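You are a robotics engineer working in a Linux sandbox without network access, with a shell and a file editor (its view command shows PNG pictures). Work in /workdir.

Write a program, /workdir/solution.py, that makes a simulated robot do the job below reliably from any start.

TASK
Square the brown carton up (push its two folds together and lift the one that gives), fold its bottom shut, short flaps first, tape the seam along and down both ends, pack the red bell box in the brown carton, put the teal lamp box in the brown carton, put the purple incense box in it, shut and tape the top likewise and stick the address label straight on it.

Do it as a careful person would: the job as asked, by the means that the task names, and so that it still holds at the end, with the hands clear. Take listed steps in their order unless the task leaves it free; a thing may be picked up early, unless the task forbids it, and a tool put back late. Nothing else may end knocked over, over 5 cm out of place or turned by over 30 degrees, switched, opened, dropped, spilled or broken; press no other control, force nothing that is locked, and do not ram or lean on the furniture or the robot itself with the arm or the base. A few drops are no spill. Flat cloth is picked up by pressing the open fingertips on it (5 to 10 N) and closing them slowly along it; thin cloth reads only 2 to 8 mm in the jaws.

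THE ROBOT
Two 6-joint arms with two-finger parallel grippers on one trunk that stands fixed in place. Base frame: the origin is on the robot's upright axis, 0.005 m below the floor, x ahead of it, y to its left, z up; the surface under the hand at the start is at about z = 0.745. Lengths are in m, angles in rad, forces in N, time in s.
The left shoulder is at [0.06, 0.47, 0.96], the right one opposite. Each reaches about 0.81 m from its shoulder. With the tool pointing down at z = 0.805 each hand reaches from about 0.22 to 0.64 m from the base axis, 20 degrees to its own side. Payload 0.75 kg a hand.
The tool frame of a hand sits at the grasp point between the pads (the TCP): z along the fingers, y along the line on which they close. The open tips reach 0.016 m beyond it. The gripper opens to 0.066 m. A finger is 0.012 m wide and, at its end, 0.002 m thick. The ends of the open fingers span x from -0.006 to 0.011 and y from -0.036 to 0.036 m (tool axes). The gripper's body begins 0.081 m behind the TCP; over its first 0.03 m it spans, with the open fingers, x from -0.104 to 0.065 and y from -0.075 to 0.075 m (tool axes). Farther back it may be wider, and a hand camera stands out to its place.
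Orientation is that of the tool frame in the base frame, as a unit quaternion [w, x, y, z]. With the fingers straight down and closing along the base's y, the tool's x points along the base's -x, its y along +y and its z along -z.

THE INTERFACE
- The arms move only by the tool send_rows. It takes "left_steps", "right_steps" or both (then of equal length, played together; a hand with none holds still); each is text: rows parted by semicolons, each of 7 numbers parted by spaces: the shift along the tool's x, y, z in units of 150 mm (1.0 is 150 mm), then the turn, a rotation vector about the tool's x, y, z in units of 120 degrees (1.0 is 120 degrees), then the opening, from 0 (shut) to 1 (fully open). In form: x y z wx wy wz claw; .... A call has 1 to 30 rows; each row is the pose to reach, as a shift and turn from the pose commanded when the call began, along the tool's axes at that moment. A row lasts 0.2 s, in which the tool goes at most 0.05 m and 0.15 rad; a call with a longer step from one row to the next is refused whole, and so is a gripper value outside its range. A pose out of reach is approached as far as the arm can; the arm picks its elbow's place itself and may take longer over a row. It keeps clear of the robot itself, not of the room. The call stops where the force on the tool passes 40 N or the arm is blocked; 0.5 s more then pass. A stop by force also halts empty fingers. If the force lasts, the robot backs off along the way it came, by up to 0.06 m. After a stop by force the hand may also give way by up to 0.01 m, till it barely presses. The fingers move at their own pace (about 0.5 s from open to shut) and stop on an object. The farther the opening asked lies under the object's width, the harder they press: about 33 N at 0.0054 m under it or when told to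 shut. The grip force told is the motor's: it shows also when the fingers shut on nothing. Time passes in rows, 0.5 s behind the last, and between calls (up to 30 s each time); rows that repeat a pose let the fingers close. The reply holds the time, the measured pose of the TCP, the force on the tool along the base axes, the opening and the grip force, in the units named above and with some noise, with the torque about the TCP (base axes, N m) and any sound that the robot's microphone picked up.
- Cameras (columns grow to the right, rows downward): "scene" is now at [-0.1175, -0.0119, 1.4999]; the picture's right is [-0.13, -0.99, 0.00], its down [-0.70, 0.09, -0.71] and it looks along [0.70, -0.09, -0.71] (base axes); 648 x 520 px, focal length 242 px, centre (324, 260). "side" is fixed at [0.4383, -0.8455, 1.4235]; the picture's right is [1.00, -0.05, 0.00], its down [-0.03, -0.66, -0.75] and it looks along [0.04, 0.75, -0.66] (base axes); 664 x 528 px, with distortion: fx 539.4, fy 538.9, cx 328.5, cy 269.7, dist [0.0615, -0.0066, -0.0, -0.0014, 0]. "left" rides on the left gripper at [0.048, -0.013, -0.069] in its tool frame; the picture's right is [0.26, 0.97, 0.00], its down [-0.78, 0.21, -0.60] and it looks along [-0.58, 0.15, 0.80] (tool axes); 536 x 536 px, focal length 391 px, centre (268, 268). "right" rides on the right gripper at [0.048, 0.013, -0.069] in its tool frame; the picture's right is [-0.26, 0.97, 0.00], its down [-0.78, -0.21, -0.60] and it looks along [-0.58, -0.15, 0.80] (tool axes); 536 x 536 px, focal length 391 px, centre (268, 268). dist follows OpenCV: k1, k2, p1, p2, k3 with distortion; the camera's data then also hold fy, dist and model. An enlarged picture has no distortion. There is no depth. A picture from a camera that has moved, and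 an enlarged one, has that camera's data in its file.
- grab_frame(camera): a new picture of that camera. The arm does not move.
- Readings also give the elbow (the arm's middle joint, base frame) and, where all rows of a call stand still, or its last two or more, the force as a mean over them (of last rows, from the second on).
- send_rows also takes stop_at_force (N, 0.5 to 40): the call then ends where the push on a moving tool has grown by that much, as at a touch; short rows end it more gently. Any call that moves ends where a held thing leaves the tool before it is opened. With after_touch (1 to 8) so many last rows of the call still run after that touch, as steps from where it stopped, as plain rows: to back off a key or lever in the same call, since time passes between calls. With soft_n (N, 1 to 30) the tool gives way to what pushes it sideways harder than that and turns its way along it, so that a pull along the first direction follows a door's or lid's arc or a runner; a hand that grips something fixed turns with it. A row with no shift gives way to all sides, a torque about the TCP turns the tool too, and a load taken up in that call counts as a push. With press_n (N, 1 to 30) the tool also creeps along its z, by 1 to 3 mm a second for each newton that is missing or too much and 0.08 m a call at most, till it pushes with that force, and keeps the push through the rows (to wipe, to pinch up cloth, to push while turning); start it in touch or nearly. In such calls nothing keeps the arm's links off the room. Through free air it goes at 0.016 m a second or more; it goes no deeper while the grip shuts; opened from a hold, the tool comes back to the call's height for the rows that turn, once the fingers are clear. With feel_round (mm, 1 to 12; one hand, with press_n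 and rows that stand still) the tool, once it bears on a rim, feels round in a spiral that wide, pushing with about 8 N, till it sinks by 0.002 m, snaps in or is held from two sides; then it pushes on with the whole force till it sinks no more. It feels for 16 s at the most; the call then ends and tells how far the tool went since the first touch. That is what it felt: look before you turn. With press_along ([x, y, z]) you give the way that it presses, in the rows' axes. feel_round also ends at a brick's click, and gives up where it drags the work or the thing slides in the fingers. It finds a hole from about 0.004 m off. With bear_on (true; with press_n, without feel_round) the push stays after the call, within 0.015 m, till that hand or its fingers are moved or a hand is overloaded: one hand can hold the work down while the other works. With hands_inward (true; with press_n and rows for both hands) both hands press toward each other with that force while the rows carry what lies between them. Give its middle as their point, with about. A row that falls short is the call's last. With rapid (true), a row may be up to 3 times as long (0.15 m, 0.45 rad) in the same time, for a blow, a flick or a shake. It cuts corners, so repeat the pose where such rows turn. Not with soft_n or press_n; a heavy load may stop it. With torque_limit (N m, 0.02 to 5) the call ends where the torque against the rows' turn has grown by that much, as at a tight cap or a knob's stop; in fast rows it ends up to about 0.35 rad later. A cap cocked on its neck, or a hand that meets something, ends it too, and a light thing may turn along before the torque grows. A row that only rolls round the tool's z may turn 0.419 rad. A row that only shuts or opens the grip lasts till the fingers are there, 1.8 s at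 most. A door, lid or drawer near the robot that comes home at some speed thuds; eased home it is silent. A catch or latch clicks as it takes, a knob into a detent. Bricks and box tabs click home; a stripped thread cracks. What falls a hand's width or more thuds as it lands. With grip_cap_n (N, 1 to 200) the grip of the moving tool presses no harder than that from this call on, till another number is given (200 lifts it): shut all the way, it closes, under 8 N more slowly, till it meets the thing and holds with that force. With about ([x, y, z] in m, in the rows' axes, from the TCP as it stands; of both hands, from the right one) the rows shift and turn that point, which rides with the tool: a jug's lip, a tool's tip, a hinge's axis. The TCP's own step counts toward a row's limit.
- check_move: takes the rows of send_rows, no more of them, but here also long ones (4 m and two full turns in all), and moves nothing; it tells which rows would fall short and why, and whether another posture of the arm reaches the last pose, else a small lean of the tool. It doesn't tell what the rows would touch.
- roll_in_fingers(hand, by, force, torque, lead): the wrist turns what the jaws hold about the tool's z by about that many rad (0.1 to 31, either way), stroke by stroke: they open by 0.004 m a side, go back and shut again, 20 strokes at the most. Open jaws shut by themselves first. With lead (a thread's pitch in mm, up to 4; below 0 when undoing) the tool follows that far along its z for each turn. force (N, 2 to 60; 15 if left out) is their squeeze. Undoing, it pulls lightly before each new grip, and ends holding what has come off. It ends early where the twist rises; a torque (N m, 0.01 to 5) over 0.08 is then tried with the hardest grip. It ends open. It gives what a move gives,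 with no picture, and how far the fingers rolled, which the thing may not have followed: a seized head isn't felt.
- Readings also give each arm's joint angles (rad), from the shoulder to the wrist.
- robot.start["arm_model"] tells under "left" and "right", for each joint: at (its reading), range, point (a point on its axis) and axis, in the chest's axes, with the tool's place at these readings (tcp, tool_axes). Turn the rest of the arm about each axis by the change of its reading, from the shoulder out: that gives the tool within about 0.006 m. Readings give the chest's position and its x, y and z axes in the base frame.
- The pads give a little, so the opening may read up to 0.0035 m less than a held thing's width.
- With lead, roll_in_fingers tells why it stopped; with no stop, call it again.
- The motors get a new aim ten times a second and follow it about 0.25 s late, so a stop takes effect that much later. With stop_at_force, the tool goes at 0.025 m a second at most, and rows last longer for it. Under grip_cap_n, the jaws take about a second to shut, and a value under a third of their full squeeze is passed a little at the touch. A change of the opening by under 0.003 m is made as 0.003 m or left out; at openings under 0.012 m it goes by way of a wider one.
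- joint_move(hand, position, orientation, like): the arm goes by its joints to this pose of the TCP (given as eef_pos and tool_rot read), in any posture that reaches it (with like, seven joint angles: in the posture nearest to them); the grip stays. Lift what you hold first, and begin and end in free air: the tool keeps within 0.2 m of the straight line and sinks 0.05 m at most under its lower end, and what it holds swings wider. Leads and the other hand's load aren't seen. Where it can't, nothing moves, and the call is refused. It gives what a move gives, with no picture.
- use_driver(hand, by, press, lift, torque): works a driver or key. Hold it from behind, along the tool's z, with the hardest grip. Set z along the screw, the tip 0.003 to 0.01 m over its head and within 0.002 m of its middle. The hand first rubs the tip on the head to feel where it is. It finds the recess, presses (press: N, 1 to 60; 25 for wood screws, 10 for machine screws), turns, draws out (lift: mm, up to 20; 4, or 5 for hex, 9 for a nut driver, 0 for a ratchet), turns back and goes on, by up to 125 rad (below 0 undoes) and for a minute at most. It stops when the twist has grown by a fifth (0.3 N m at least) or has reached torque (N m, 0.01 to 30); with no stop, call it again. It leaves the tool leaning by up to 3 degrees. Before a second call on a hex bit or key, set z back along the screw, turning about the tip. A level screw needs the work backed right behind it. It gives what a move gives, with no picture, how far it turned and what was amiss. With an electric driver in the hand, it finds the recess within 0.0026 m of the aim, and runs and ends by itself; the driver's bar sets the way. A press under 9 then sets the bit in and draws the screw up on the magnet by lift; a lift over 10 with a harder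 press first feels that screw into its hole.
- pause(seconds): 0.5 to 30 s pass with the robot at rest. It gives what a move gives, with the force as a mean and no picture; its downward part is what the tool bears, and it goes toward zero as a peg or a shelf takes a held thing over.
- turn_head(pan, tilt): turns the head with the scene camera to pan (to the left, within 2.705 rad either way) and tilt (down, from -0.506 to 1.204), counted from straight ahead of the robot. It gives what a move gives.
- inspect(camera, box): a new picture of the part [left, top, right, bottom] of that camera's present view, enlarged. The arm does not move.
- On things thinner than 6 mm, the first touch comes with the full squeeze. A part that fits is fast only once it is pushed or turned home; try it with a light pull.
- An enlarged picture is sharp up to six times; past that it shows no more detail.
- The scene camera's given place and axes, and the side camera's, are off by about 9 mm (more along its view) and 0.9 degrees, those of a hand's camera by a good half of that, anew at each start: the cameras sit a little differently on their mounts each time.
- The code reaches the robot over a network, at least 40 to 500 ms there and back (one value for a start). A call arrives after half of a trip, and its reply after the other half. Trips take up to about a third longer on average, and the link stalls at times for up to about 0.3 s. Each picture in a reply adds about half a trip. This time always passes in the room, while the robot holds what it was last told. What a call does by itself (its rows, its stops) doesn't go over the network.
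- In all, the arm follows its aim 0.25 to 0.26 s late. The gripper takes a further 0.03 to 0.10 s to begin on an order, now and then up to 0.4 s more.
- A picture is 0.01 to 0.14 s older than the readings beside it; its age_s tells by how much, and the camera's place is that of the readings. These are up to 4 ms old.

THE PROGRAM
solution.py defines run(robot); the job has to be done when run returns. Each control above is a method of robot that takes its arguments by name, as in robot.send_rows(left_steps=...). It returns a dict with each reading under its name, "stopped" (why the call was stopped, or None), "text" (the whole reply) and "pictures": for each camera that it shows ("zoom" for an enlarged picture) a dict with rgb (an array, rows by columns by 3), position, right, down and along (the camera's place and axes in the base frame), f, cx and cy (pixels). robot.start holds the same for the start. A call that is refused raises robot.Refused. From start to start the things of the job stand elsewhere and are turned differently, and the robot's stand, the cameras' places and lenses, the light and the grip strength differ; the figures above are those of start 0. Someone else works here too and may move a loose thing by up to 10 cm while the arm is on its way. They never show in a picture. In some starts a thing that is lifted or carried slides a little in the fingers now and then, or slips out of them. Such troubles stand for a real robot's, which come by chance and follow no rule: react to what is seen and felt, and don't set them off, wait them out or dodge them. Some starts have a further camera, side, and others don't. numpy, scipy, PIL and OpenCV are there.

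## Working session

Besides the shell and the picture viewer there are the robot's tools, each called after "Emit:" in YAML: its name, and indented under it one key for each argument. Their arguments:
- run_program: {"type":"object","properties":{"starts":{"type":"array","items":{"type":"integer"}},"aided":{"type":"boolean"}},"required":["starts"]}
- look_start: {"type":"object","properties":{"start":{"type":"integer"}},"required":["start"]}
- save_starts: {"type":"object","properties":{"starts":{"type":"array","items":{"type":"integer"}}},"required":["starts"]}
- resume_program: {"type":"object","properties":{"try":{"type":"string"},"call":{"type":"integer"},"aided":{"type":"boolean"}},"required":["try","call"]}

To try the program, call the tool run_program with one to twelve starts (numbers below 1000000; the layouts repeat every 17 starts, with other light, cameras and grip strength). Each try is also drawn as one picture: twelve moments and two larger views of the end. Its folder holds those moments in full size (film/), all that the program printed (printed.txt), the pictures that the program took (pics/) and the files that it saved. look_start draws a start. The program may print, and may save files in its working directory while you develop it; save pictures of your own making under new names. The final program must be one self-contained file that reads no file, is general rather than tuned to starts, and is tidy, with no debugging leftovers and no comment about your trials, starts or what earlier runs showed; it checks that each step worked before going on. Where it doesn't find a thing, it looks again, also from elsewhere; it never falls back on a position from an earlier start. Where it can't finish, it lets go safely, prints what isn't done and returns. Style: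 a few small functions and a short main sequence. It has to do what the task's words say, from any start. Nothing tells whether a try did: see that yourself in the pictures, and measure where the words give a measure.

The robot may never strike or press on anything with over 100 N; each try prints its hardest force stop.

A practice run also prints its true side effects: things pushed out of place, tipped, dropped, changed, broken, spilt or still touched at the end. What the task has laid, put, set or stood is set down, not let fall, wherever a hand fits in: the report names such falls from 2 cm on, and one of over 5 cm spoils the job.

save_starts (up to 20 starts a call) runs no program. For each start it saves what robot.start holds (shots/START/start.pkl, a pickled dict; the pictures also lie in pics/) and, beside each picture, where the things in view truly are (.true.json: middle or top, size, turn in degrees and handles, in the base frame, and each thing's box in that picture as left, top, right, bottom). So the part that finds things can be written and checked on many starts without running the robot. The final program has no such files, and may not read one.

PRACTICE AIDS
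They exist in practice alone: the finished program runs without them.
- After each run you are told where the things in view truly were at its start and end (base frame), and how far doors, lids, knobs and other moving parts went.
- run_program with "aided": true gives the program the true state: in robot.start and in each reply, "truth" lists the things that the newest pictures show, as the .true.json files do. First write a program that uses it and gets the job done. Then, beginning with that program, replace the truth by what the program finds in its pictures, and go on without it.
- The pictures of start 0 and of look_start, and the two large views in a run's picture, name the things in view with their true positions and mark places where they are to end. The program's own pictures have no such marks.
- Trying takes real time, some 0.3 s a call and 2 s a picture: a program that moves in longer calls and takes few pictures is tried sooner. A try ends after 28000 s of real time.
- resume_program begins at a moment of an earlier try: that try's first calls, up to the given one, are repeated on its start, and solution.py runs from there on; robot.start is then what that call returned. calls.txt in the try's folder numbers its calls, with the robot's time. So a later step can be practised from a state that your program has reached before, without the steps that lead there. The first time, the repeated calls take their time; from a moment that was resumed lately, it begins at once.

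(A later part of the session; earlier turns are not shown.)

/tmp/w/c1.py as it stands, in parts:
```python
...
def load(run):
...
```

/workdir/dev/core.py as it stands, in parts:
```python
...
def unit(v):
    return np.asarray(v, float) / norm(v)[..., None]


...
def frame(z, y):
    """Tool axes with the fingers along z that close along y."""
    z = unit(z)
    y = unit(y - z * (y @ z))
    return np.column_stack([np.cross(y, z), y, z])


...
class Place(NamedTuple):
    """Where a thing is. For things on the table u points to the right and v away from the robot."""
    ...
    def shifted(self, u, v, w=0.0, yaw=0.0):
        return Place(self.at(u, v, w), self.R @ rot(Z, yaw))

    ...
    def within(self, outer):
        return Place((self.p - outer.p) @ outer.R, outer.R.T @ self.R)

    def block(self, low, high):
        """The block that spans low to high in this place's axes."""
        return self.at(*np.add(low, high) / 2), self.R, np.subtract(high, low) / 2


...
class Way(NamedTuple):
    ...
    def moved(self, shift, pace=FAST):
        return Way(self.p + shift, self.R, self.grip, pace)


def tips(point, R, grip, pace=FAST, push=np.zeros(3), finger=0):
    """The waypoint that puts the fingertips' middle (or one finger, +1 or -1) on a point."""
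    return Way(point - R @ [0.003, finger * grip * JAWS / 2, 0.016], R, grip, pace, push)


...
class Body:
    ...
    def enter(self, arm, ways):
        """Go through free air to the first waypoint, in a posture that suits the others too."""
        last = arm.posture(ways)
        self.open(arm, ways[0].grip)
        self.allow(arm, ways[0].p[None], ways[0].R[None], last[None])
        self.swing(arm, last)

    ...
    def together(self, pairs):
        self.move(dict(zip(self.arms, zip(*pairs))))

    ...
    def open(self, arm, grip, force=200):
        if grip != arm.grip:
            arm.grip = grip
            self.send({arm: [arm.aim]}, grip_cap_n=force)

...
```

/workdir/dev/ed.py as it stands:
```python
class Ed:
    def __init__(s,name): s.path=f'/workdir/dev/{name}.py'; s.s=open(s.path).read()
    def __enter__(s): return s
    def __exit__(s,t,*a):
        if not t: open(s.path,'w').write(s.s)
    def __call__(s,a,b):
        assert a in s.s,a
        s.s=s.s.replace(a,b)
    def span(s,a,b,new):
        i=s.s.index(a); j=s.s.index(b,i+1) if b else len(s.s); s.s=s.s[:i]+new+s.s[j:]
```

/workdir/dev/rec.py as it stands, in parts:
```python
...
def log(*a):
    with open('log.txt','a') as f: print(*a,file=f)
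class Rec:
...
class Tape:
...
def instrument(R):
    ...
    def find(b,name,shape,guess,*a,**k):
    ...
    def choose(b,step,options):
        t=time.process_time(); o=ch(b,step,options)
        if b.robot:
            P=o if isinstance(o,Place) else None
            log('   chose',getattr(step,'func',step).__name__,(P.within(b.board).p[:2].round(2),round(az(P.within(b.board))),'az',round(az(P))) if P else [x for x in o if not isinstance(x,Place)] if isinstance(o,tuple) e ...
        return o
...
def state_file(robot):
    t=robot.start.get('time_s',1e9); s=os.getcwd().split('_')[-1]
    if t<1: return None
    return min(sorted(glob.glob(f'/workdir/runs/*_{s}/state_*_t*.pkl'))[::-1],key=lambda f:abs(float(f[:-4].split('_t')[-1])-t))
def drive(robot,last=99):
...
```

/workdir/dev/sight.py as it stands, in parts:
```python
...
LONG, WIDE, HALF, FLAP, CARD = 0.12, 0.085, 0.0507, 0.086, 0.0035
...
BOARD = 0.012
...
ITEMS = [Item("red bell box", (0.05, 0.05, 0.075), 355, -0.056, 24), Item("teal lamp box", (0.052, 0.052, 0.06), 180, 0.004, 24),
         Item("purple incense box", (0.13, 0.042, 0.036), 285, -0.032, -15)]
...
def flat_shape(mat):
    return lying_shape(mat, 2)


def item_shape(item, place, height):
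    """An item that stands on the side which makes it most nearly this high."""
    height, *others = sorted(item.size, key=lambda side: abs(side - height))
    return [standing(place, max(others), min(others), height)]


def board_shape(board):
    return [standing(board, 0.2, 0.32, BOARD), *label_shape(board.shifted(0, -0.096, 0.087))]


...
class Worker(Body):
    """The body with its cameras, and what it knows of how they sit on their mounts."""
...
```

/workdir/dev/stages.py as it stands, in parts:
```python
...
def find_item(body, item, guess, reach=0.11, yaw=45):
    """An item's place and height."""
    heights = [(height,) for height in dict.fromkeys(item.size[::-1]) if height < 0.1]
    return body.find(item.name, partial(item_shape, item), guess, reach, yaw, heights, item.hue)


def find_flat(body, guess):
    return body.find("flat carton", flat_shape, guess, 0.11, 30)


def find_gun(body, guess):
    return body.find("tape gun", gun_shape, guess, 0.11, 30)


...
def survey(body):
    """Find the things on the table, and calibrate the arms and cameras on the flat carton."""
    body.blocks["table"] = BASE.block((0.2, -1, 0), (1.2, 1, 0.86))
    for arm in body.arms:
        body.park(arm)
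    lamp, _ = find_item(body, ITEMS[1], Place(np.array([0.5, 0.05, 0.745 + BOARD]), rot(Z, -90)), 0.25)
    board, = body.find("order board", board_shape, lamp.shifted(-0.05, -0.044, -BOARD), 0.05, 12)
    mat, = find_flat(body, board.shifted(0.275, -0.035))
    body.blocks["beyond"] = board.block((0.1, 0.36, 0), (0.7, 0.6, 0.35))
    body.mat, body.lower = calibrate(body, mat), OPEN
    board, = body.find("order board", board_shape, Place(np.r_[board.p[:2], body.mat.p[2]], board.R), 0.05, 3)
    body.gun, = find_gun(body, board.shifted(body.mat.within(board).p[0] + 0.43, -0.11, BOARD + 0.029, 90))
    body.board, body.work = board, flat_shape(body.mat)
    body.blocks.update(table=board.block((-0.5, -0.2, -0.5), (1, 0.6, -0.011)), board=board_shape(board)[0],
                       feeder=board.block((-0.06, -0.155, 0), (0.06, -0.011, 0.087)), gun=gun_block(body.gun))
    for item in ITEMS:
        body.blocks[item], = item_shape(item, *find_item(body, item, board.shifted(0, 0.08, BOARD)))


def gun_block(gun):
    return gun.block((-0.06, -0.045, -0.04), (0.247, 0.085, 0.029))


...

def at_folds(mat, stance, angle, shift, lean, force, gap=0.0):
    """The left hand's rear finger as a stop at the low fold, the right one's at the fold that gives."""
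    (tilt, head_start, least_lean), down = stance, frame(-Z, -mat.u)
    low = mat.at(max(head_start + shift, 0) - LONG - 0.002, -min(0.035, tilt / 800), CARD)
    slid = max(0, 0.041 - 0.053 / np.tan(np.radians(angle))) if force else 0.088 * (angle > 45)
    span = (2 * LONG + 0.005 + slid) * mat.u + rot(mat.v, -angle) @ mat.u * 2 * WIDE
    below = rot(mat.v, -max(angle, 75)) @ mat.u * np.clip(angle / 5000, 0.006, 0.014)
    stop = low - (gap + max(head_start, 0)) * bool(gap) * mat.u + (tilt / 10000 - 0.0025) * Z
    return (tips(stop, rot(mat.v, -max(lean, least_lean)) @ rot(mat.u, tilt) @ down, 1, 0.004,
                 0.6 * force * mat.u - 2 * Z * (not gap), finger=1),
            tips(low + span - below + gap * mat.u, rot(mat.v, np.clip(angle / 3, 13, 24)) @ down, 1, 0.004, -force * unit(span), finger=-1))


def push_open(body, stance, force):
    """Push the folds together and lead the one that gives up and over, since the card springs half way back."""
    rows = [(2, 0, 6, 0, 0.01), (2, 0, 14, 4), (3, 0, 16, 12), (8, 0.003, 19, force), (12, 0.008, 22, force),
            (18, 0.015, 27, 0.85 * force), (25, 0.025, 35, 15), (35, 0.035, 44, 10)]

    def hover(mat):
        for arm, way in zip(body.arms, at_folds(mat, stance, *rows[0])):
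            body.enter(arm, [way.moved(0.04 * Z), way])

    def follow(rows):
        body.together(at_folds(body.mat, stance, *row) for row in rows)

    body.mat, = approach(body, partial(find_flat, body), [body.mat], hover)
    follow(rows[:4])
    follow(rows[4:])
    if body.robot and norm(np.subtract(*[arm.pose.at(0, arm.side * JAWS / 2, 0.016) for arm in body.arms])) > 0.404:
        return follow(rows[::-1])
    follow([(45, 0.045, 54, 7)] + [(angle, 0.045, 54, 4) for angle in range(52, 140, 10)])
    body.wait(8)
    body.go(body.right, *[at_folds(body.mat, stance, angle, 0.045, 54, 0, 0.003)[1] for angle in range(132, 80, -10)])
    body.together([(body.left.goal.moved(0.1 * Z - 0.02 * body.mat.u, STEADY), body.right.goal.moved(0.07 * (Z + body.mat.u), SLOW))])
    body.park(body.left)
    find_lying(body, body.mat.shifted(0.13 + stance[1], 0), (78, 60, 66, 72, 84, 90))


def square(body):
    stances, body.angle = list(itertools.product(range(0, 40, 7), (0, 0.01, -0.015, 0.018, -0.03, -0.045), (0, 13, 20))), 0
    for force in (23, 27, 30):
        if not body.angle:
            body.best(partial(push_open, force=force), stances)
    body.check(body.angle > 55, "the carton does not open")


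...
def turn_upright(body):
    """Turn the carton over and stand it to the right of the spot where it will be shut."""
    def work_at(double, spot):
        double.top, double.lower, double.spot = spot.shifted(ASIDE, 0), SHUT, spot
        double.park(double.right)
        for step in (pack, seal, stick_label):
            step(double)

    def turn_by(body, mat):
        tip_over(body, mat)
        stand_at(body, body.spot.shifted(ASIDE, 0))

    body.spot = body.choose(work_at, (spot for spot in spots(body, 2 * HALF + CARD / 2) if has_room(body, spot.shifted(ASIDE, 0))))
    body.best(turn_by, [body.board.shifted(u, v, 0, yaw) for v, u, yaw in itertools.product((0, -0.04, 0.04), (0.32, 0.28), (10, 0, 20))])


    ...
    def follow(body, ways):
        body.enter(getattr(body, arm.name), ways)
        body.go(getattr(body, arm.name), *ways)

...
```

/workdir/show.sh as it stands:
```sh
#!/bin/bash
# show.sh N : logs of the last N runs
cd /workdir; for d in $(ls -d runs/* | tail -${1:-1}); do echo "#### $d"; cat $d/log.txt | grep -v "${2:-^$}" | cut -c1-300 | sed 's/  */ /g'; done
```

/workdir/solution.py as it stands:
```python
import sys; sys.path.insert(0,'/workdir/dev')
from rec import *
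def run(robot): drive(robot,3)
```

```bash
cd /workdir; ./show.sh 3; for s in 2 3 6; do grep 'follow\|push_open' runs/070_start$s/trace.txt; echo; done; grep -h . runs/008_start0/log.txt | cut -c1-220 | head -40
```

```text
#### runs/070_start2
== 0 survey call 4 t=1
[11] teal lamp box [0.81] moved[-56 7] 9 0.06 err[-14 2] -0 
[12] order board [0.82] moved[ 1 -1] 1 
[13] flat carton [0.84] moved[ 1 13] -4 err[-11 1] 0 0 
 gauge [-2.1 4.1 1.6] 0.49 [ 1. -0. 0.] [-3. 1. 0.]
[80] order board [0.84] moved[-1 10] -0 
[81] tape gun [0.93] moved[-19 -1] 0 err[-1 0] 0 
[82] red bell box [0.75] moved[-47 -36] 7 0.075 err[ 1 -3] 7 
[83] teal lamp box [0.96] moved[ 50 -36] 0 0.06 err[0 0] 0 
[84] purple incense box [0.99] moved[ 0 48] -0 0.036 err[0 0] 0 
== 1 square call 85 t=188
 chose push_open [21, 0, 0] room 4 cpu 2
[92] flat carton [0.88] moved[0 0] 0 err[0 0] -1 0 lw=2
 chose push_open [21, 0, 0] room 4 cpu 2
[100] flat carton [0.88] moved[-3 5] -1 err[1 0] 0 0 lw=2
 chose push_open [21, 0, 0] room 8 cpu 2
[108] flat carton [0.9] moved[-4 3] -1 err[0 0] -0 0 lw=2
[111] follow:106: stopped in row 22 (left hand): the force on the tool passed its limit at 40 N (the readings are from after the stop); the commanded pose is now the measured one
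FAILED Failed('a hand was stopped on its way') send:439 < follow:408 < move:392 < together:398 < follow:106 < push_open:112 < best:311 < square:125 [0.504, -0.119, 0.753] y-89.0 t3 lw=2
#### runs/070_start3
== 0 survey call 4 t=1
[11] teal lamp box [0.79] moved[-74 14] -4 0.06 err[-7 -4] 0 
[12] order board [0.77] moved[0 1] -0 
[13] flat carton [0.88] moved[-7 14] 11 err[-5 -5] 0 0 
 gauge [ 2.7 -2. 0.4] 0.1 [-1. -3. -0.] [0. 2. 0.]
[82] order board [0.87] moved[-3 8] -0 
[83] tape gun [0.9] moved[ 20 -18] 8 err[-1 1] 0 
[84] red bell box [0.7] moved[-50 -37] 0 0.075 err[1 0] -0 
[85] teal lamp box [0.9] moved[ 50 -36] 0 0.06 err[0 0] 0 
[86] purple incense box [0.92] moved[ 0 48] -0 0.036 err[0 0] -0 
== 1 square call 87 t=205
 chose push_open [0, 0, 0] room 5 cpu 2
[94] flat carton [0.87] moved[0 0] 0 err[0 0] 0 0 lw=2
 chose push_open [0, 0, 0] room 5 cpu 2
[102] flat carton [0.91] moved[-4 3] -0 err[0 0] -0 0 lw=2
 chose push_open [14, 0, 0] room 8 cpu 2
[110] flat carton [0.9] moved[-4 3] -1 err[0 0] -0 0 lw=2
FAILED Failed('the carton does not open') check:282 < square:126 [0.447, -0.07, 0.751] y-84.0 t0 lw=2
#### runs/070_start6
== 0 survey call 4 t=1
[11] teal lamp box [0.83] moved[-19 44] -7 0.06 err[-1 -7] 0 
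[12] order board [0.71] moved[0 4] -0 
[13] flat carton [0.57] moved[-33 -12] 3 err[ 0 -8] -0 0 
 gauge [ 3.8 -4.6 -0.9] -0.16 [1. 5. 0.] [-4. -5. -0.]
[78] order board [0.84] moved[-3 -2] -0 
[79] tape gun [0.84] moved[87 -4] 4 err[-1 0] 0 
[80] red bell box [0.89] moved[-50 -35] -0 0.075 err[-2 1] 1 
[81] teal lamp box [0.91] moved[ 50 -35] 0 0.06 err[-2 0] 1 
[82] purple incense box [0.96] moved[ 0 51] -0 0.036 err[-1 1] 0 
== 1 square call 83 t=186
 chose push_open [21, 0.01, 0] room -2 cpu 1
[90] flat carton [0.75] moved[0 0] -0 err[0 0] -0 0 lw=2
 chose push_open [21, 0.01, 0] room -2 cpu 1
[99] flat carton [0.77] moved[7 2] 0 err[-1 0] 0 0 lw=2
 chose push_open [21, 0, 0] room -2 cpu 1
[108] flat carton [0.72] moved[ 7 -1] 0 err[-2 0] -0 0 lw=2
FAILED Failed('the carton does not open') check:282 < square:126 [0.441, -0.117, 0.739] y-94.0 t0 lw=2
93 210 follow:106 | l F[10 -5 -2] w66 | r F[ -1 -18  -7] w66 [0.494, -0.126, 0.752] y-86.0 t3 lw=2
94 215 follow:106 | l F[ 8  5 -2] w66 | r F[ -2 -14  -5] w66 [0.502, -0.15, 0.774] y-87.0 t13 lw=2
95 222 follow:106 | l F[-12  20   4] w66 | r F[-5  0  3] w66 [0.495, -0.126, 0.747] y-87.0 t0 lw=2
101 234 follow:106 | l F[10 -3 -4] w66 | r F[  0 -20  -7] w66 [0.497, -0.123, 0.753] y-87.0 t3 lw=2
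102 239 follow:106 | l F[7 6 0] w66 | r F[ -1 -13  -3] w66 [0.506, -0.146, 0.774] y-88.0 t13 lw=2
103 246 follow:106 | l F[-13  19   3] w66 | r F[4 0 2] w66 [0.498, -0.122, 0.747] y-87.0 t0 lw=2
109 258 follow:106 | l F[10  1 -4] w66 | r F[ -1 -23  -6] w66 [0.501, -0.118, 0.752] y-88.0 t3 lw=2
110 262 follow:106 | l F[ 7  6 -4] w66 | r F[ -2 -13  -4] w66 [0.508, -0.143, 0.775] y-89.0 t13 lw=2
111 267 follow:106 | l F[  7 -10   2] w66 | r F[ 1 -1 -3] w66 [0.504, -0.119, 0.753] y-89.0 t3 lw=2

95 226 follow:106 | l F[11  0 -1] w66 | r F[  0 -19  -8] w66 [0.44, -0.081, 0.757] y-83.0 t3 lw=2
96 230 follow:106 | l F[ 5 10  1] w66 | r F[  0 -14  -4] w66 [0.451, -0.103, 0.779] y-84.0 t13 lw=2
97 237 follow:106 | l F[-14  16   3] w66 | r F[6 1 0] w66 [0.443, -0.08, 0.751] y-83.0 t0 lw=2
103 249 follow:106 | l F[12  1 -2] w66 | r F[  1 -21  -7] w66 [0.443, -0.076, 0.757] y-84.0 t3 lw=2
104 254 follow:106 | l F[5 7 1] w66 | r F[  0 -15  -4] w66 [0.452, -0.101, 0.78] y-84.0 t13 lw=2
105 261 follow:106 | l F[-13  16   3] w66 | r F[1 0 1] w66 [0.445, -0.076, 0.751] y-84.0 t0 lw=2
111 274 follow:106 | l F[6 8 0] w66 | r F[  0 -24  -6] w66 [0.446, -0.072, 0.757] y-84.0 t3 lw=2
112 279 follow:106 | l F[-3 15 11] w66 | r F[  6 -14  -2] w66 [0.455, -0.096, 0.779] y-85.0 t13 lw=2
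113 286 follow:106 | l F[-10  13   4] w66 | r F[ 8  2 -1] w66 [0.447, -0.07, 0.751] y-84.0 t0 lw=2

91 208 follow:106 | l F[ 8  1 -4] w66 | r F[ -2 -16  -9] w66 [0.438, -0.113, 0.745] y-94.0 t3 lw=2
92 213 follow:106 | l F[-1  6  8] w66 | r F[ -2 -23  -4] w66 [0.439, -0.142, 0.767] y-94.0 t13 lw=2
93 220 follow:106 | l F[-8 15  4] w66 | r F[ 8  2 -3] w66 [0.438, -0.112, 0.739] y-94.0 t0 lw=2
94 221 follow:106 | l F[-8 15  4] w66 | r F[10  2 -9] w66 [0.438, -0.112, 0.739] y-94.0 t0 lw=2
100 234 follow:106 | l F[10  0 -4] w66 | r F[ -2 -20  -9] w66 [0.438, -0.119, 0.744] y-93.0 t3 lw=2
101 239 follow:106 | l F[-1 15  8] w66 | r F[ -2 -15  -5] w66 [0.445, -0.143, 0.766] y-95.0 t13 lw=2
102 246 follow:106 | l F[-8 16  3] w66 | r F[ 6  2 -1] w66 [0.438, -0.119, 0.739] y-93.0 t0 lw=2
103 247 follow:106 | l F[-8 14  4] w66 | r F[ 8  2 -8] w66 [0.438, -0.119, 0.739] y-93.0 t0 lw=2
109 260 follow:106 | l F[ 8  5 -2] w66 | r F[ -1 -23  -9] w66 [0.44, -0.117, 0.745] y-94.0 t3 lw=2
110 264 follow:106 | l F[-2 12  8] w66 | r F[ -2 -17  -4] w66 [0.445, -0.141, 0.766] y-95.0 t13 lw=2
111 271 follow:106 | l F[-9 16  4] w66 | r F[ 9  2 -8] w66 [0.441, -0.117, 0.739] y-94.0 t0 lw=2

[2]  | l [ 0.397 -0.02   0.84 ] e[-2.  5. -9.] a[ 1.4  0.9 -0. ] F[-12.  15.   1.] w65.9 | r [ 0.452 -0.407  0.85 ] e[-1.  0. -0.] a[-0.1  0.4  0.2] F[ 3. -1.  5.] w65.9
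[3]  | l [ 0.399 -0.023  0.768] e[-0.  3. -2.] a[0.8 0.4 0.2] F[ 3. -2.  8.] w65.9 | r [ 0.452 -0.408  0.778] e[-1. -0. -0.] a[-0.   0.3  0.1] F[ 3. -0.  4.] w65.9
[4]  | l [ 0.404 -0.032  0.768] e[ 3.  9. -2.] a[1.1 0.8 0.7] F[-15.  24.  13.] w65.9 | r [ 0.449 -0.393  0.776] e[-2. -1. -2.] a[-0.   0.7  0.2] F[ 5. -1.  3.] w65.9
[4]  carton [0.411, -0.132, 0.747] yaw-82.0 tilt0 bbf=0 bw=178 lbf=0 lw=2 rbf=-0 rw=2 ltf=0 ftf=0 btf=0 rtf=-0 
[9]  | l [ 0.404 -0.032  0.768] e[ 3.  8. -2.] a[1.  0.6 0.7] F[-15.  24.  11.] w65.9 | r [ 0.447 -0.387  0.776] e[-2. -4. -6.] a[-0.6  0.7  0.1] F[ 9. -3. -0.] w65.9
[9] 0.01 carton [0.41, -0.125, 0.747] yaw-82.0 tilt0 fbf=0 bw=178 lbf=0 lw=2 rbf=-0 rw=2 ltf=0 ftf=0 btf=0 rtf=-0 
[10]  | l [ 0.404 -0.032  0.768] e[ 3.  8. -2.] a[1.1 0.6 0.6] F[-14.  23.  12.] w65.9 | r [ 0.447 -0.387  0.776] e[ -1. -13. -10.] a[-1.5  0.4  0.1] F[ 0. -9. -1.] w65.9
[10] 0.02 carton [0.41, -0.125, 0.747] yaw-82.0 tilt0 fbf=0 bw=178 lbf=0 lw=2 rbf=-0 rw=2 ltf=0 ftf=0 btf=0 rtf=-0 
[11]  | l [ 0.404 -0.032  0.768] e[ 3.  8. -2.] a[1.1 0.7 0.2] F[-13.  24.  13.] w65.9 | r [ 0.448 -0.386  0.777] e[  1. -21. -12.] a[-2.2  0.1 -0.1] F[  6. -16.  -3.] w66.2
[11] 0.03 carton [0.411, -0.125, 0.747] yaw-82.0 tilt0 fbf=0 bw=178 lbf=0 lw=2 rbf=-0 rw=2 ltf=0 ftf=0 btf=0 rtf=-0 
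[12]  | l [ 0.404 -0.032  0.768] e[ 3.  9. -2.] a[1.5 0.5 0. ] F[-14.  23.  14.] w65.9 | r [ 0.448 -0.385  0.778] e[  3. -30. -15.] a[-2.9 -0.1 -0.3] F[ 10. -23.  -4.] w66.2
[12] 0.04 carton [0.411, -0.124, 0.747] yaw-82.0 tilt0 fbf=0 bw=177 lbf=0 lw=3 rbf=-0 rw=3 ltf=0 ftf=0 btf=0 rtf=-0 
[13]  | l [ 0.404 -0.03   0.768] e[ 3. 10. -2.] a[ 1.6  0.6 -0.2] F[-12.  24.  17.] w65.9 | r [ 0.448 -0.384  0.779] e[  4. -38. -17.] a[-3.5 -0.2 -0.6] F[  9. -29.  -5.] w66.2
[13] 0.05 carton [0.411, -0.122, 0.747] yaw-82.0 tilt0 fbf=0 bw=177 lbf=0 lw=3 rbf=-0 rw=3 ltf=0 ftf=0 btf=0 rtf=-0 
```

```bash
cd /workdir; for r in 009 015; do echo "## $r"; grep -h . runs/${r}_start0/log.txt | sed 's/ a\[[^]]*\]//g; s/[a-z]*f=-\?[0-9] //g; s/  */ /g' | cut -c1-170 | head -16; done; ls runs/009_start0 runs/015_start0; cat runs/009_start0/solution.py 2>/dev/null | head -40; sed -n 12,22p runs/009_start0/calls.txt | cut -c1-250
```

```text
## 009
[14] | l [ 0.404 -0.03 0.768] e[ 3. 10. -2.] F[-12. 24. 16.] w66.2 | r [ 0.448 -0.383 0.791] e[ 3. -37. -18.] F[ 5. -29. -7.] w66.2
[14] 0.035 carton [0.411, -0.121, 0.747] yaw-82.0 tilt0 bw=173 lw=7 rw=7 
[15] | l [ 0.404 -0.03 0.768] e[ 3. 11. -2.] F[-13. 24. 18.] w65.9 | r [ 0.447 -0.383 0.799] e[ 2. -37. -19.] F[ 2. -28. -7.] w66.2
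[15] 0.045 carton [0.411, -0.121, 0.75] yaw-82.0 tilt2 bw=174 lw=6 rw=6 
[16] | l [ 0.404 -0.03 0.768] e[ 3. 11. -2.] F[-11. 20. 15.] w65.9 | r [ 0.444 -0.385 0.807] e[ -6. -9. -17.] F[-1. -6. -6.] w65.9
[16] 0.045 carton [0.41, -0.121, 0.754] yaw-83.0 tilt3 bw=176 lw=4 rw=4 
[17] | l [ 0.405 -0.031 0.768] e[ 4. 9. -2.] F[-4. 11. 12.] w65.9 | r [ 0.446 -0.4 0.812] e[ -7. 1. -12.] F[-5. 0. -5.] w65.9
[17] released carton [0.41, -0.124, 0.747] yaw-83.0 tilt0 bw=178 lw=2 rw=2 
[18] | l [ 0.394 -0.004 0.766] e[-3. -3. 4.] F[-1. -2. 8.] w0.0 | r [ 0.446 -0.4 0.812] e[ -7. 0. -12.] F[-5. 1. -4.] w65.9
[18] closed carton [0.413, -0.142, 0.747] yaw-83.0 tilt0 bw=178 lw=2 rw=2 
[20] | l [ 0.394 -0.004 0.765] e[-3. -3. 1.] F[ 1. -2. 8.] w0.0 | r [ 0.442 -0.368 0.827] e[ -6. -2. -17.] F[ 4. -0. -8.] w65.9
[20] 20 carton [0.413, -0.142, 0.747] yaw-83.0 tilt0 bw=178 lw=2 rw=2 
[22] | l [ 0.405 -0.041 0.759] e[ 2. 4. -4.] F[ 1. -3. 4.] w0.0 | r [ 0.443 -0.364 0.896] e[ -5. -2. -20.] F[-0. 0. -7.] w65.9
[22] 50 carton [0.416, -0.171, 0.747] yaw-82.0 tilt0 bw=178 lw=2 rw=2 
[24] | l [ 0.406 -0.062 0.756] e[ 0. 3. -7.] F[2. 1. 4.] w0.0 | r [ 0.436 -0.309 0.934] e[ -4. -3. -19.] F[ 1. -1. -7.] w65.9
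[24] 80 carton [0.414, -0.196, 0.747] yaw-81.0 tilt0 bw=178 lw=2 rw=2 
## 015
[14] | l [ 0.404 -0.03 0.768] e[ 3. 10. -2.] F[-12. 24. 16.] w66.2 | r [ 0.447 -0.383 0.792] e[ 1. -33. -18.] F[ 5. -26. -8.] w66.2
[14] bw=173 lw=7 rw=7 
[15] | l [ 0.404 -0.027 0.77 ] e[ 2. 12. -3.] F[ 2. 6. 21.] w66.2 | r [ 0.444 -0.383 0.807] e[ -5. -14. -18.] F[ -0. -12. -6.] w65.9
[15] (12, 0.008, 21, 0.022) bw=167 lw=13 rw=13 
[16] | l [ 0.41 -0.035 0.774] e[ 6. 12. -3.] F[-0. 12. 19.] w66.2 | r [ 0.446 -0.389 0.824] e[ -4. -14. -17.] F[ 3. -11. -5.] w65.9
[16] (18, 0.018, 27, 0.02) bw=162 lw=18 rw=18 
[17] | l [ 0.414 -0.041 0.777] e[ 9. 13. -2.] F[ 0. 13. 17.] w65.9 | r [ 0.446 -0.394 0.843] e[ -5. -12. -17.] F[ 0. -8. -6.] w65.9
[17] (25, 0.03, 35, 0.018) bw=155 lw=25 rw=25 
[19] | l [ 0.417 -0.057 0.779] e[11. 12. -2.] F[ 2. 14. 13.] w65.9 | r [ 0.449 -0.4 0.871] e[ -3. -10. -14.] F[-0. -9. -3.] w65.9
[19] (35, 0.05, 44, 0.015) bw=144 lw=36 rw=36 
[20] | l [ 0.419 -0.074 0.781] e[11. 9. -2.] F[-2. 12. 10.] w65.9 | r [ 0.45 -0.404 0.894] e[ -2. -9. -13.] F[ 0. -6. -2.] w65.9
[20] (45, 0.07, 53, 0.012) bw=134 lw=46 rw=46 
[21] | l [ 0.418 -0.086 0.781] e[ 8. 8. -3.] F[-3. 12. 10.] w65.9 | r [ 0.45 -0.4 0.912] e[ -1. -10. -13.] F[-0. -6. -1.] w65.9
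[21] (54, 0.085, 60, 0.012) bw=125 lw=55 rw=55 
[24] | l [ 0.413 -0.09 0.781] e[ 3. 4. -3.] F[-4. 7. 8.] w65.9 | r [ 0.452 -0.406 0.912] e[-2. -2. -5.] F[-6. -0. 1.] w65.9
[24] carton [0.426, -0.209, 0.748] yaw-83.0 tilt1 bw=127 lw=53 rw=53 
runs/009_start0:
calls.txt
film
film.png
hist.pkl
log.txt
p
pics
printed.txt
solution.py

runs/015_start0:
calls.txt
film
film.png
hist.pkl
log.txt
p
pics
printed.txt
solution.py
import sys; sys.path.insert(0,'/workdir/dev')
from lib import *
def run(robot):
    b=Bot(robot,('008_start0',13))
    S=pickle.load(open('/workdir/shots/0/start.pkl','rb'))['pictures']
    c=b.truth['brown carton']; Rz=rot(Z,c['yaw']+90); v=Rz@X; u=-Rz@Y
    zt=c['foot_top_z'][0]
    L=np.array([*c['centre'][:2],zt])-0.12*u
    def RL(a): return rot(v,-a)@frame(-Z,-u)
    def RR(a): return rot(v,a)@frame(-Z,-u)
    def atl(p,a,g=1): return (p-RL(a)@[0.003,0.033*g,0.016],RL(a),g)
    def atr(p,a): return (p-RR(a)@[0.003,-0.033,0.016],RR(a),1)
    F0=L+0.41*u
    for z in (0.035,0.045):
        b.go(right=[atr(F0-0.04*u+z*Z,25)],v=0.005); b.st(); b.tr(z)
    b.go(right=[atr(F0-0.01*u+0.05*Z,25)],v=0.005); b.st(); b.tr(z)
    b.go(right=[atr(F0+0.015*u+0.05*Z,25)],v=0.005); b.st(); b.tr('released')
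    b.go(left=[atl(L-0.004*u+0.02*Z,20,0.5),atl(L-0.004*u+0.02*Z,20,0),atl(L+0.004*u+0.002*Z,22,0)],v=0.005); b.st(); b.tr('closed')
    b.pic('side')
    def pose(th):
        sh=0.07*np.clip((th-20)/45,0,1); a=22+23*np.clip((th-35)/40,0,1)
        l=L+sh*u; t=np.radians(th)
        F=l+(0.24+0.17*np.cos(t))*u+0.17*np.sin(t)*Z
        return atl(l+0.004*u+(0.002+0.004*a/43)*Z,a,0),atr(F-0.01*u+0.012*Z,25)
    for ths in [(12,15,20),(30,40,50),(60,70,80),(85,90)]:
        P=[pose(t) for t in ths]
        r=b.go(left=[p[0] for p in P],right=[p[1] for p in P],v=0.01); b.st(); b.tr(ths[-1]); b.pic('side')
        if r['stopped']: return
    p=b.cmd['right'][0]
    b.go(right=[(p+0.05*u,),(p+0.07*u+0.1*Z,)],v=0.01); b.tr()
    for i in range(2): b.call('pause',seconds=4); b.tr()
    view(b,'scene',S['scene'],L+0.2*u,0.25)
12 12.1 s send_rows
13 13.2 s send_rows
14 14.5 s send_rows
15 15.6 s send_rows
16 17.6 s send_rows
17 19.4 s send_rows
18 23.3 s send_rows
19 23.5 s grab_frame
20 25.5 s send_rows
21 25.7 s grab_frame
22 28.3 s send_rows
```

```bash
cd /workdir
cat >> dev/rec.py <<'E'
def restore(robot):
    k,n,state=pickle.load(open(state_file(robot),'rb')); R=Rec(robot,n); instrument(R)
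    b=Worker.__new__(Worker); b.__dict__.update(state); b.robot=R; return b,R
E
cat > solution.py <<'E'
import sys; sys.path.insert(0,'/workdir/dev')
from rec import *
def run(robot):
    b,R=restore(robot); mat=b.mat
    def pose(kind,lz,angle,force,gap=0):
        down=frame(-Z,-mat.u); A=mat.at(-LONG,0,CARD); span=2*LONG*mat.u+rot(mat.v,-angle)@mat.u*2*WIDE
        l=tips(mat.at(-LONG-.002-gap,0,lz),rot(mat.v,-17)@down,1,.004,.3*force*mat.u-2*Z*(lz<.002 and not gap),finger=1)
        if kind[0]=='closed': r=tips(A+span+(.004+gap)*mat.u-.006*Z,rot(mat.v,kind[1])@down,0,.004,-force*unit(span))
        else: r=tips(A+span+(.002+gap)*mat.u-kind[2]*Z,rot(mat.v,kind[1])@down,1,.004,-force*unit(span),finger=-1)
        return l,r
    for kind,lz in [(('open',14,.006),.004),(('closed',12),.001),(('open',25,.006),.001),(('open',20,0),.001),(('closed',12),.004),(('closed',5),.001)]:
        for arm,way in zip(b.arms,pose(kind,lz,2,0,.01)): b.enter(arm,[way.moved(.03*Z),way])
        mat,=find_flat(b,mat); b.together([pose(kind,lz,2,0,.01),pose(kind,lz,2,4),pose(kind,lz,2,8),pose(kind,lz,2,12)]); out=[]
        for f in (12,16,20,24):
            b.together([pose(kind,lz,8,f)]*3); t=R.truth; lw=t['brown carton left wall']['now']
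            out.append(f"{f}: lw{lw} t{t['brown carton']['tilt']} F{b.right.force@mat.u:.0f} z{1000*(b.left.pose.at(.003,.033,.016)[2]-mat.p[2]):.1f},{1000*(b.right.pose.at(.003,-.033*b.right.grip,.016)[2]-mat.p[2]):.0f}")
            if lw>4: break
        log(kind,lz,*out); b.together([pose(kind,lz,2,6),pose(kind,lz,2,0,.01)])
E
```

```text
(no output)
```

Emit:
resume_program:
  try: "070_start3"
  call: 87
  aided: true

```text
start 3: the program ran to its end; ended at 317 s after 68 calls; force stops 0; side effects: order label feed is still touched; picture: runs/071_start3/film.png
truly, at the start (base frame, m): brown carton middle [0.44, -0.084, 0.751], turned -83.0 degrees; red bell box middle [0.527, 0.228, 0.799], turned -94.0 degrees; brown carton inside top [0.395, -0.09, 0.838], turned -83.0 degrees; teal lamp box middle [0.521, 0.128, 0.791], turned -94.0 degrees; purple incense box middle [0.609, 0.172, 0.779], turned -94.0 degrees; address label middle [0.384, 0.188, 0.837], turned -94.0 degrees; brown carton left bottom flap middle [0.346, -0.061, 0.758], turned to 0.0 degrees (shut 90.0, open 0.0); brown carton front bottom flap middle [0.346, -0.096, 0.751], turned to 0.0 degrees (shut 90.0, open 0.0); brown carton left wall middle [0.435, -0.049, 0.758], turned to 2.0 degrees (shut 90.0, open 0.0); brown carton back bottom flap middle [0.368, -0.265, 0.761], turned to 0.0 degrees (shut 90.0, open 0.0); label feeder middle [0.41, 0.186, 0.799], turned -94.0 degrees; brown carton back wall middle [0.461, -0.253, 0.761], turned to 178.0 degrees (shut 90.0, open 0.0); brown carton right bottom flap middle [0.376, -0.299, 0.754], turned to -0.0 degrees (shut 90.0, open 0.0); brown carton left top flap middle [0.524, -0.038, 0.758], turned to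 0.0 degrees (shut 90.0, open 0.0); brown carton front top flap middle [0.533, -0.073, 0.751], turned to 0.0 degrees (shut 90.0, open 0.0); brown carton right wall middle [0.465, -0.288, 0.754], turned to 2.0 degrees (shut 90.0, open 0.0)
truly, at the end (base frame, m): brown carton middle [0.451, -0.007, 0.751], turned -89.0 degrees; red bell box middle [0.525, 0.263, 0.799], turned -91.0 degrees; brown carton inside top [0.406, -0.008, 0.838], turned -89.0 degrees; teal lamp box middle [0.523, 0.163, 0.791], turned -91.0 degrees; purple incense box middle [0.609, 0.211, 0.779], turned -91.0 degrees; address label middle [0.387, 0.217, 0.837], turned -89.0 degrees; brown carton left wall middle [0.45, 0.028, 0.758], turned to 2.0 degrees (shut 90.0, open 0.0); brown carton right wall middle [0.456, -0.212, 0.754], turned to 2.0 degrees (shut 90.0, open 0.0); brown carton left bottom flap middle [0.36, 0.026, 0.758], turned to 0.0 degrees (shut 90.0, open 0.0); brown carton left top flap middle [0.54, 0.031, 0.758], turned to 0.3 degrees (shut 90.0, open 0.0); brown carton front bottom flap middle [0.357, -0.009, 0.751], turned to 0.1 degrees (shut 90.0, open 0.0); brown carton front top flap middle [0.545, -0.004, 0.751], turned to -0.0 degrees (shut 90.0, open 0.0); brown carton right top flap middle [0.546, -0.209, 0.754], turned to -0.1 degrees (shut 90.0, open 0.0); label feeder middle [0.413, 0.217, 0.799], turned -89.0 degrees; brown carton back wall middle [0.455, -0.176, 0.761], turned to 178.0 degrees (shut 90.0, open 0.0); brown carton right bottom flap middle [0.366, -0.214, 0.754], turned to -0.0 degrees (shut 90.0, open 0.0)
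truly, parts that move: brown carton left bottom flap turns from 90 (shut) to 0 (open) degrees: 0 at the start, 0 to 0 on the way, 0 at the end; brown carton front bottom flap turns from 90 (shut) to 0 (open) degrees: 0 at the start, 0 to 0.1 on the way, 0.1 at the end; brown carton left wall turns from 90 (shut) to 0 (open) degrees: 2 at the start, 2 to 8 on the way, 2 at the end; brown carton back bottom flap turns from 90 (shut) to 0 (open) degrees: 0 at the start, 0 to 0 on the way, 0 at the end; brown carton back wall turns from 90 (shut) to 0 (open) degrees: 178 at the start, 172 to 178 on the way, 178 at the end; brown carton right bottom flap turns from 90 (shut) to 0 (open) degrees: -0 at the start, -0 to -0 on the way, -0 at the end; brown carton left top flap turns from 90 (shut) to 0 (open) degrees: 0 at the start, 0 to 0.5 on the way, 0.3 at the end; brown carton front top flap turns from 90 (shut) to 0 (open) degrees: 0 at the start, -0.1 to 0.1 on the way, -0 at the end
```

```bash
cd /workdir; ./show.sh 1 'flat carton'
```

```text
#### runs/071_start3
('open', 14, 0.006) 0.004 12: lw2.0 t3 F9 z3.7,21 16: lw2.0 t3 F12 z3.6,21 20: lw2.0 t3 F15 z3.6,22 24: lw2.0 t3 F17 z3.7,22
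('closed', 12) 0.001 12: lw2.0 t2 F9 z12.6,19 16: lw7.5 t0 F13 z12.5,19
('open', 25, 0.006) 0.001 12: lw2.0 t2 F9 z12.8,19 16: lw2.0 t2 F13 z12.8,20 20: lw2.0 t2 F15 z13.2,20 24: lw2.0 t2 F18 z13.2,20
('open', 20, 0) 0.001 12: lw2.0 t2 F9 z12.8,25 16: lw2.0 t2 F11 z12.8,26 20: lw8.0 t0 F16 z12.8,27
('closed', 12) 0.004 12: lw2.0 t2 F9 z12.5,20 16: lw2.0 t2 F14 z12.4,21 20: lw2.0 t2 F17 z12.4,21 24: lw2.0 t2 F19 z12.4,21
('closed', 5) 0.001 12: lw2.0 t2 F10 z12.6,20 16: lw2.0 t2 F13 z12.6,20 20: lw2.0 t2 F19 z12.5,20 24: lw2.0 t2 F20 z12.5,20
```

```bash
cd /tmp/w && cat > e1.py <<'E'
import sys; sys.path.insert(0,'/workdir/dev')
from ed import Ed
with Ed('stages') as e:
    e.span('def at_folds(','def push_open','''def at_folds(mat, stance, angle, shift, lean, force, gap=0.0):
    """The left hand's rear fingertip as a stop level with the low fold's crease, the shut right hand's flank over the other fold."""
    (tilt, head_start, least_lean), down, flank = stance, frame(-Z, -mat.u), min(10 + 0.3 * angle, 42)
    low = mat.at(max(head_start + shift, 0) - LONG - 0.002, -min(0.035, tilt / 800), CARD)
    slid = max(0, 0.041 - 0.053 / np.tan(np.radians(angle))) if force else 0.088 * (angle > 45)
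    span = (2 * LONG + 0.007 + slid) * mat.u + rot(mat.v, -angle) @ mat.u * 2 * WIDE
    below = rot(mat.v, -flank) @ Z * np.clip(angle / 4000, 0.007, 0.022)
    stop = low - (gap + max(head_start, 0)) * bool(gap) * mat.u + (tilt / 10000 - (0.001 if angle < 20 else 0.004)) * Z
    return (tips(stop, rot(mat.v, -max(lean, least_lean)) @ rot(mat.u, tilt) @ down, 1, 0.004, 0.7 * force * mat.u, finger=1),
            tips(low + span - below + gap * mat.u, rot(mat.v, 23 - flank) @ down, 0, 0.004, -force * unit(span)))


''')
    e("return follow(rows[::-1])","return follow([(*row[:3], 7) for row in rows[:0:-1]] + rows[:1])")
    e("for force in (23, 27, 30):","for force in (21, 25, 28):")
    e.span('    board, = body.find("order board", board_shape, Place(np.r_','def gun_block','''    find_order(body, Place(np.r_[board.p[:2], body.mat.p[2]], board.R))
    body.gun, = find_gun(body, body.board.shifted(body.mat.within(board).p[0] + 0.43, -0.11, BOARD + 0.028, 90))
    body.blocks.update(table=body.board.block((-0.5, -0.2, -0.5), (1, 0.6, -0.011)), gun=gun_block(body.gun))
    body.work = flat_shape(body.mat)


def find_order(body, guess):
    """Find the order board with the label feeder and the items on it."""
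    body.blocks = {name: block for name, block in body.blocks.items() if name not in ("feeder", *ITEMS)}
    body.board, = body.find("order board", board_shape, guess, 0.05, 6)
    body.blocks.update(board=board_shape(body.board)[0], feeder=body.board.block((-0.06, -0.155, 0), (0.06, -0.011, 0.087)))
    for item in ITEMS:
        body.blocks[item], = item_shape(item, *find_item(body, item, body.board.shifted(0, 0.08, BOARD)))


''')
    e('''    body.spot = body.choose(work_at, (spot''','''    find_order(body, body.board)
    body.spot = body.choose(work_at, (spot''')
E
python3 e1.py; cd /workdir; cat > solution.py <<'E'
import sys; sys.path.insert(0,'/workdir/dev')
from rec import *
def run(robot): drive(robot)
E
```

```text
(no output)
```

Emit:
resume_program:
  try: "070_start3"
  call: 87
  aided: true

```text
start 3: the program ran to its end; ended at 492 s after 109 calls; force stops 0; side effects: none; picture: runs/072_start3/film.png
truly, at the start (base frame, m): brown carton middle [0.44, -0.084, 0.751], turned -83.0 degrees; red bell box middle [0.527, 0.228, 0.799], turned -94.0 degrees; brown carton inside top [0.395, -0.09, 0.838], turned -83.0 degrees; teal lamp box middle [0.521, 0.128, 0.791], turned -94.0 degrees; purple incense box middle [0.609, 0.172, 0.779], turned -94.0 degrees; address label middle [0.384, 0.188, 0.837], turned -94.0 degrees; brown carton left bottom flap middle [0.346, -0.061, 0.758], turned to 0.0 degrees (shut 90.0, open 0.0); brown carton front bottom flap middle [0.346, -0.096, 0.751], turned to 0.0 degrees (shut 90.0, open 0.0); brown carton left wall middle [0.435, -0.049, 0.758], turned to 2.0 degrees (shut 90.0, open 0.0); brown carton back bottom flap middle [0.368, -0.265, 0.761], turned to 0.0 degrees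 (shut 90.0, open 0.0); label feeder middle [0.41, 0.186, 0.799], turned -94.0 degrees; brown carton back wall middle [0.461, -0.253, 0.761], turned to 178.0 degrees (shut 90.0, open 0.0); brown carton right bottom flap middle [0.376, -0.299, 0.754], turned to -0.0 degrees (shut 90.0, open 0.0); brown carton left top flap middle [0.524, -0.038, 0.758], turned to 0.0 degrees (shut 90.0, open 0.0); brown carton front top flap middle [0.533, -0.073, 0.751], turned to 0.0 degrees (shut 90.0, open 0.0); brown carton right wall middle [0.465, -0.288, 0.754], turned to 2.0 degrees (shut 90.0, open 0.0)
truly, at the end (base frame, m): brown carton middle [0.436, -0.026, 0.751], turned -89.0 degrees; red bell box middle [0.527, 0.247, 0.799], turned -93.0 degrees; brown carton inside top [0.392, -0.027, 0.838], turned -89.0 degrees; teal lamp box middle [0.522, 0.147, 0.791], turned -93.0 degrees; purple incense box middle [0.61, 0.193, 0.779], turned -93.0 degrees; address label middle [0.382, 0.214, 0.837], turned -96.0 degrees; brown carton back bottom flap middle [0.346, -0.198, 0.761], turned to 0.2 degrees (shut 90.0, open 0.0); brown carton left wall middle [0.435, 0.009, 0.758], turned to 2.0 degrees (shut 90.0, open 0.0); brown carton right bottom flap middle [0.351, -0.233, 0.754], turned to 0.1 degrees (shut 90.0, open 0.0); brown carton left bottom flap middle [0.346, 0.007, 0.758], turned to 0.1 degrees (shut 90.0, open 0.0); brown carton left top flap middle [0.525, 0.011, 0.758], turned to 0.2 degrees (shut 90.0, open 0.0); brown carton front bottom flap middle [0.342, -0.029, 0.751], turned to 0.0 degrees (shut 90.0, open 0.0); brown carton back wall middle [0.44, -0.196, 0.761], turned to 178.0 degrees (shut 90.0, open 0.0); brown carton front top flap middle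 [0.53, -0.024, 0.751], turned to 0.0 degrees (shut 90.0, open 0.0); brown carton right wall middle [0.441, -0.232, 0.754], turned to 2.0 degrees (shut 90.0, open 0.0); label feeder middle [0.408, 0.211, 0.799], turned -96.0 degrees
truly, parts that move: brown carton left bottom flap turns from 90 (shut) to 0 (open) degrees: 0 at the start, 0 to 0.1 on the way, 0.1 at the end; brown carton front bottom flap turns from 90 (shut) to 0 (open) degrees: 0 at the start, 0 to 0 on the way, 0 at the end; brown carton left wall turns from 90 (shut) to 0 (open) degrees: 2 at the start, 2 to 2 on the way, 2 at the end; brown carton back bottom flap turns from 90 (shut) to 0 (open) degrees: 0 at the start, 0 to 0.2 on the way, 0.2 at the end; brown carton back wall turns from 90 (shut) to 0 (open) degrees: 178 at the start, 178 to 178 on the way, 178 at the end; brown carton right bottom flap turns from 90 (shut) to 0 (open) degrees: -0 at the start, -0 to 0.1 on the way, 0.1 at the end; brown carton left top flap turns from 90 (shut) to 0 (open) degrees: 0 at the start, 0 to 0.2 on the way, 0.2 at the end; brown carton front top flap turns from 90 (shut) to 0 (open) degrees: 0 at the start, -0.1 to 0 on the way, 0 at the end
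```

```bash
cd /workdir; ./show.sh 1; tail -n 25 $(ls -d runs/* | tail -1)/trace.txt
```

```text
#### runs/072_start3
resume 070_start3/state_1_87_t204.6.pkl 204.6
== 1 square call 87 t=205
 chose push_open [0, 0, 0] room 0 cpu 2
[95] flat carton [0.88] moved[0 0] 0 err[0 0] 0 0 lw=2
 chose push_open [0, 0, 0] room 0 cpu 2
[103] flat carton [0.88] moved[-26 1] -1 err[1 0] 0 0 lw=2
[108] flat carton [0.88] moved[0 0] 0 err[1 0] 0 0 lw=2
 chose push_open [14, 0.018, 0] room 5 cpu 1
[116] flat carton [0.87] moved[-29 3] -5 err[0 0] -0 0 lw=2
[121] flat carton [0.89] moved[0 0] 0 err[0 0] -0 0 lw=2
[132] lying carton [0.59] moved[24 7] -0 60.6 err[ 12 -174] -0 0 
== 2 set_square call 133 t=338
 chose work_at (array([ 0.3 , -0.09]), 22, 'az', -72) room 14 cpu 4
 chose stand_up [0, 30] room 19 cpu 0
[146] standing carton [0.54] moved[-30 26] -9 54.8 err[ 38 -99 135] 8 0 
[164] standing carton [0.54] moved[ 2 -30] 9 96.5 err[-21 -44 135] 26 0 lw=2
[180] standing carton [0.54] moved[ 2 -30] 9 96.6 err[-22 -44 135] 26 0 lw=2
[196] standing carton [0.52] moved[ 2 -30] 9 96.1 err[-22 -44 135] 26 0 lw=2
FAILED Failed('the carton does not stay square') set_square:189 [0.436, -0.026, 0.751] y-89.0 t0 lw=2
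170 434 shear:169 | l F[ 4 -6 -2] w33 | r F[0 2 4] w33 [0.436, -0.026, 0.751] y-89.0 t0 lw=2
171 436 shear:170 | l F[ 0 -2  6] w33 | r F[2 0 5] w33 [0.436, -0.026, 0.751] y-89.0 t0 lw=2
172 437 shear:170 | l F[ 1 -2  5] w0 | r F[1 0 6] w33 [0.436, -0.026, 0.751] y-89.0 t0 lw=2
173 438 shear:170 | l F[ 2 -2  5] w0 | r F[-2 -2  3] w0 [0.436, -0.026, 0.751] y-89.0 t0 lw=2
174 442 shear:170 | l F[-12  10  -2] w0 | r F[-5 -5 -3] w0 [0.436, -0.026, 0.751] y-89.0 t0 lw=2
175 452 shear:171 | l F[-11  10  -4] w0 | r F[-5 -4 -4] w0 [0.436, -0.026, 0.751] y-89.0 t0 lw=2
176 454 shear:172 | l F[-12  10  -3] w0 | r F[10  5  0] w0 [0.436, -0.026, 0.751] y-89.0 t0 lw=2
177 455 shear:172 | l F[-9  8 -2] w26 | r F[10  6  0] w0 [0.436, -0.026, 0.751] y-89.0 t0 lw=2
178 456 shear:172 | l F[-8  8 -2] w26 | r F[ 6  5 -2] w26 [0.436, -0.026, 0.751] y-89.0 t0 lw=2
179 459 shear:172 | l F[ 0 -1 -7] w26 | r F[ 0  0 -8] w26 [0.436, -0.026, 0.751] y-89.0 t0 lw=2
181 460 shear:169 | l F[ 6 -5 -2] w33 | r F[ 2  1 -6] w26 [0.436, -0.026, 0.751] y-89.0 t0 lw=2
182 463 shear:169 | l F[ 10 -12   3] w33 | r F[ 3  2 -6] w26 [0.436, -0.026, 0.751] y-89.0 t0 lw=2
183 464 shear:169 | l F[ 11 -11   3] w33 | r F[ 2  2 -6] w26 [0.436, -0.026, 0.751] y-89.0 t0 lw=2
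184 464 shear:169 | l F[  8 -10   2] w33 | r F[ 3  3 -4] w33 [0.436, -0.026, 0.751] y-89.0 t0 lw=2
185 466 shear:169 | l F[  9 -10   2] w33 | r F[1 1 5] w33 [0.436, -0.026, 0.751] y-89.0 t0 lw=2
186 467 shear:169 | l F[  9 -10   1] w33 | r F[1 1 5] w33 [0.436, -0.026, 0.751] y-89.0 t0 lw=2
187 469 shear:170 | l F[ 1 -1  6] w33 | r F[0 0 5] w33 [0.436, -0.026, 0.751] y-89.0 t0 lw=2
188 470 shear:170 | l F[ 0 -2  5] w0 | r F[ 2 -1  5] w33 [0.436, -0.026, 0.751] y-89.0 t0 lw=2
189 471 shear:170 | l F[ 0 -2  6] w0 | r F[3 1 5] w0 [0.436, -0.026, 0.751] y-89.0 t0 lw=2
190 475 shear:170 | l F[-3  2  0] w0 | r F[-4 -4 -3] w0 [0.436, -0.026, 0.751] y-89.0 t0 lw=2
191 485 shear:171 | l F[-3  2  1] w0 | r F[-3 -2 -2] w0 [0.436, -0.026, 0.751] y-89.0 t0 lw=2
192 487 shear:172 | l F[-8  6 -2] w0 | r F[11  6  0] w0 [0.436, -0.026, 0.751] y-89.0 t0 lw=2
193 488 shear:172 | l F[-7  7 -3] w26 | r F[10  6  0] w0 [0.436, -0.026, 0.751] y-89.0 t0 lw=2
194 489 shear:172 | l F[-8  7 -3] w26 | r F[8 4 1] w26 [0.436, -0.026, 0.751] y-89.0 t0 lw=2
195 491 shear:172 | l F[ 1  0 -6] w26 | r F[ 2  0 -7] w26 [0.436, -0.026, 0.751] y-89.0 t0 lw=2
```

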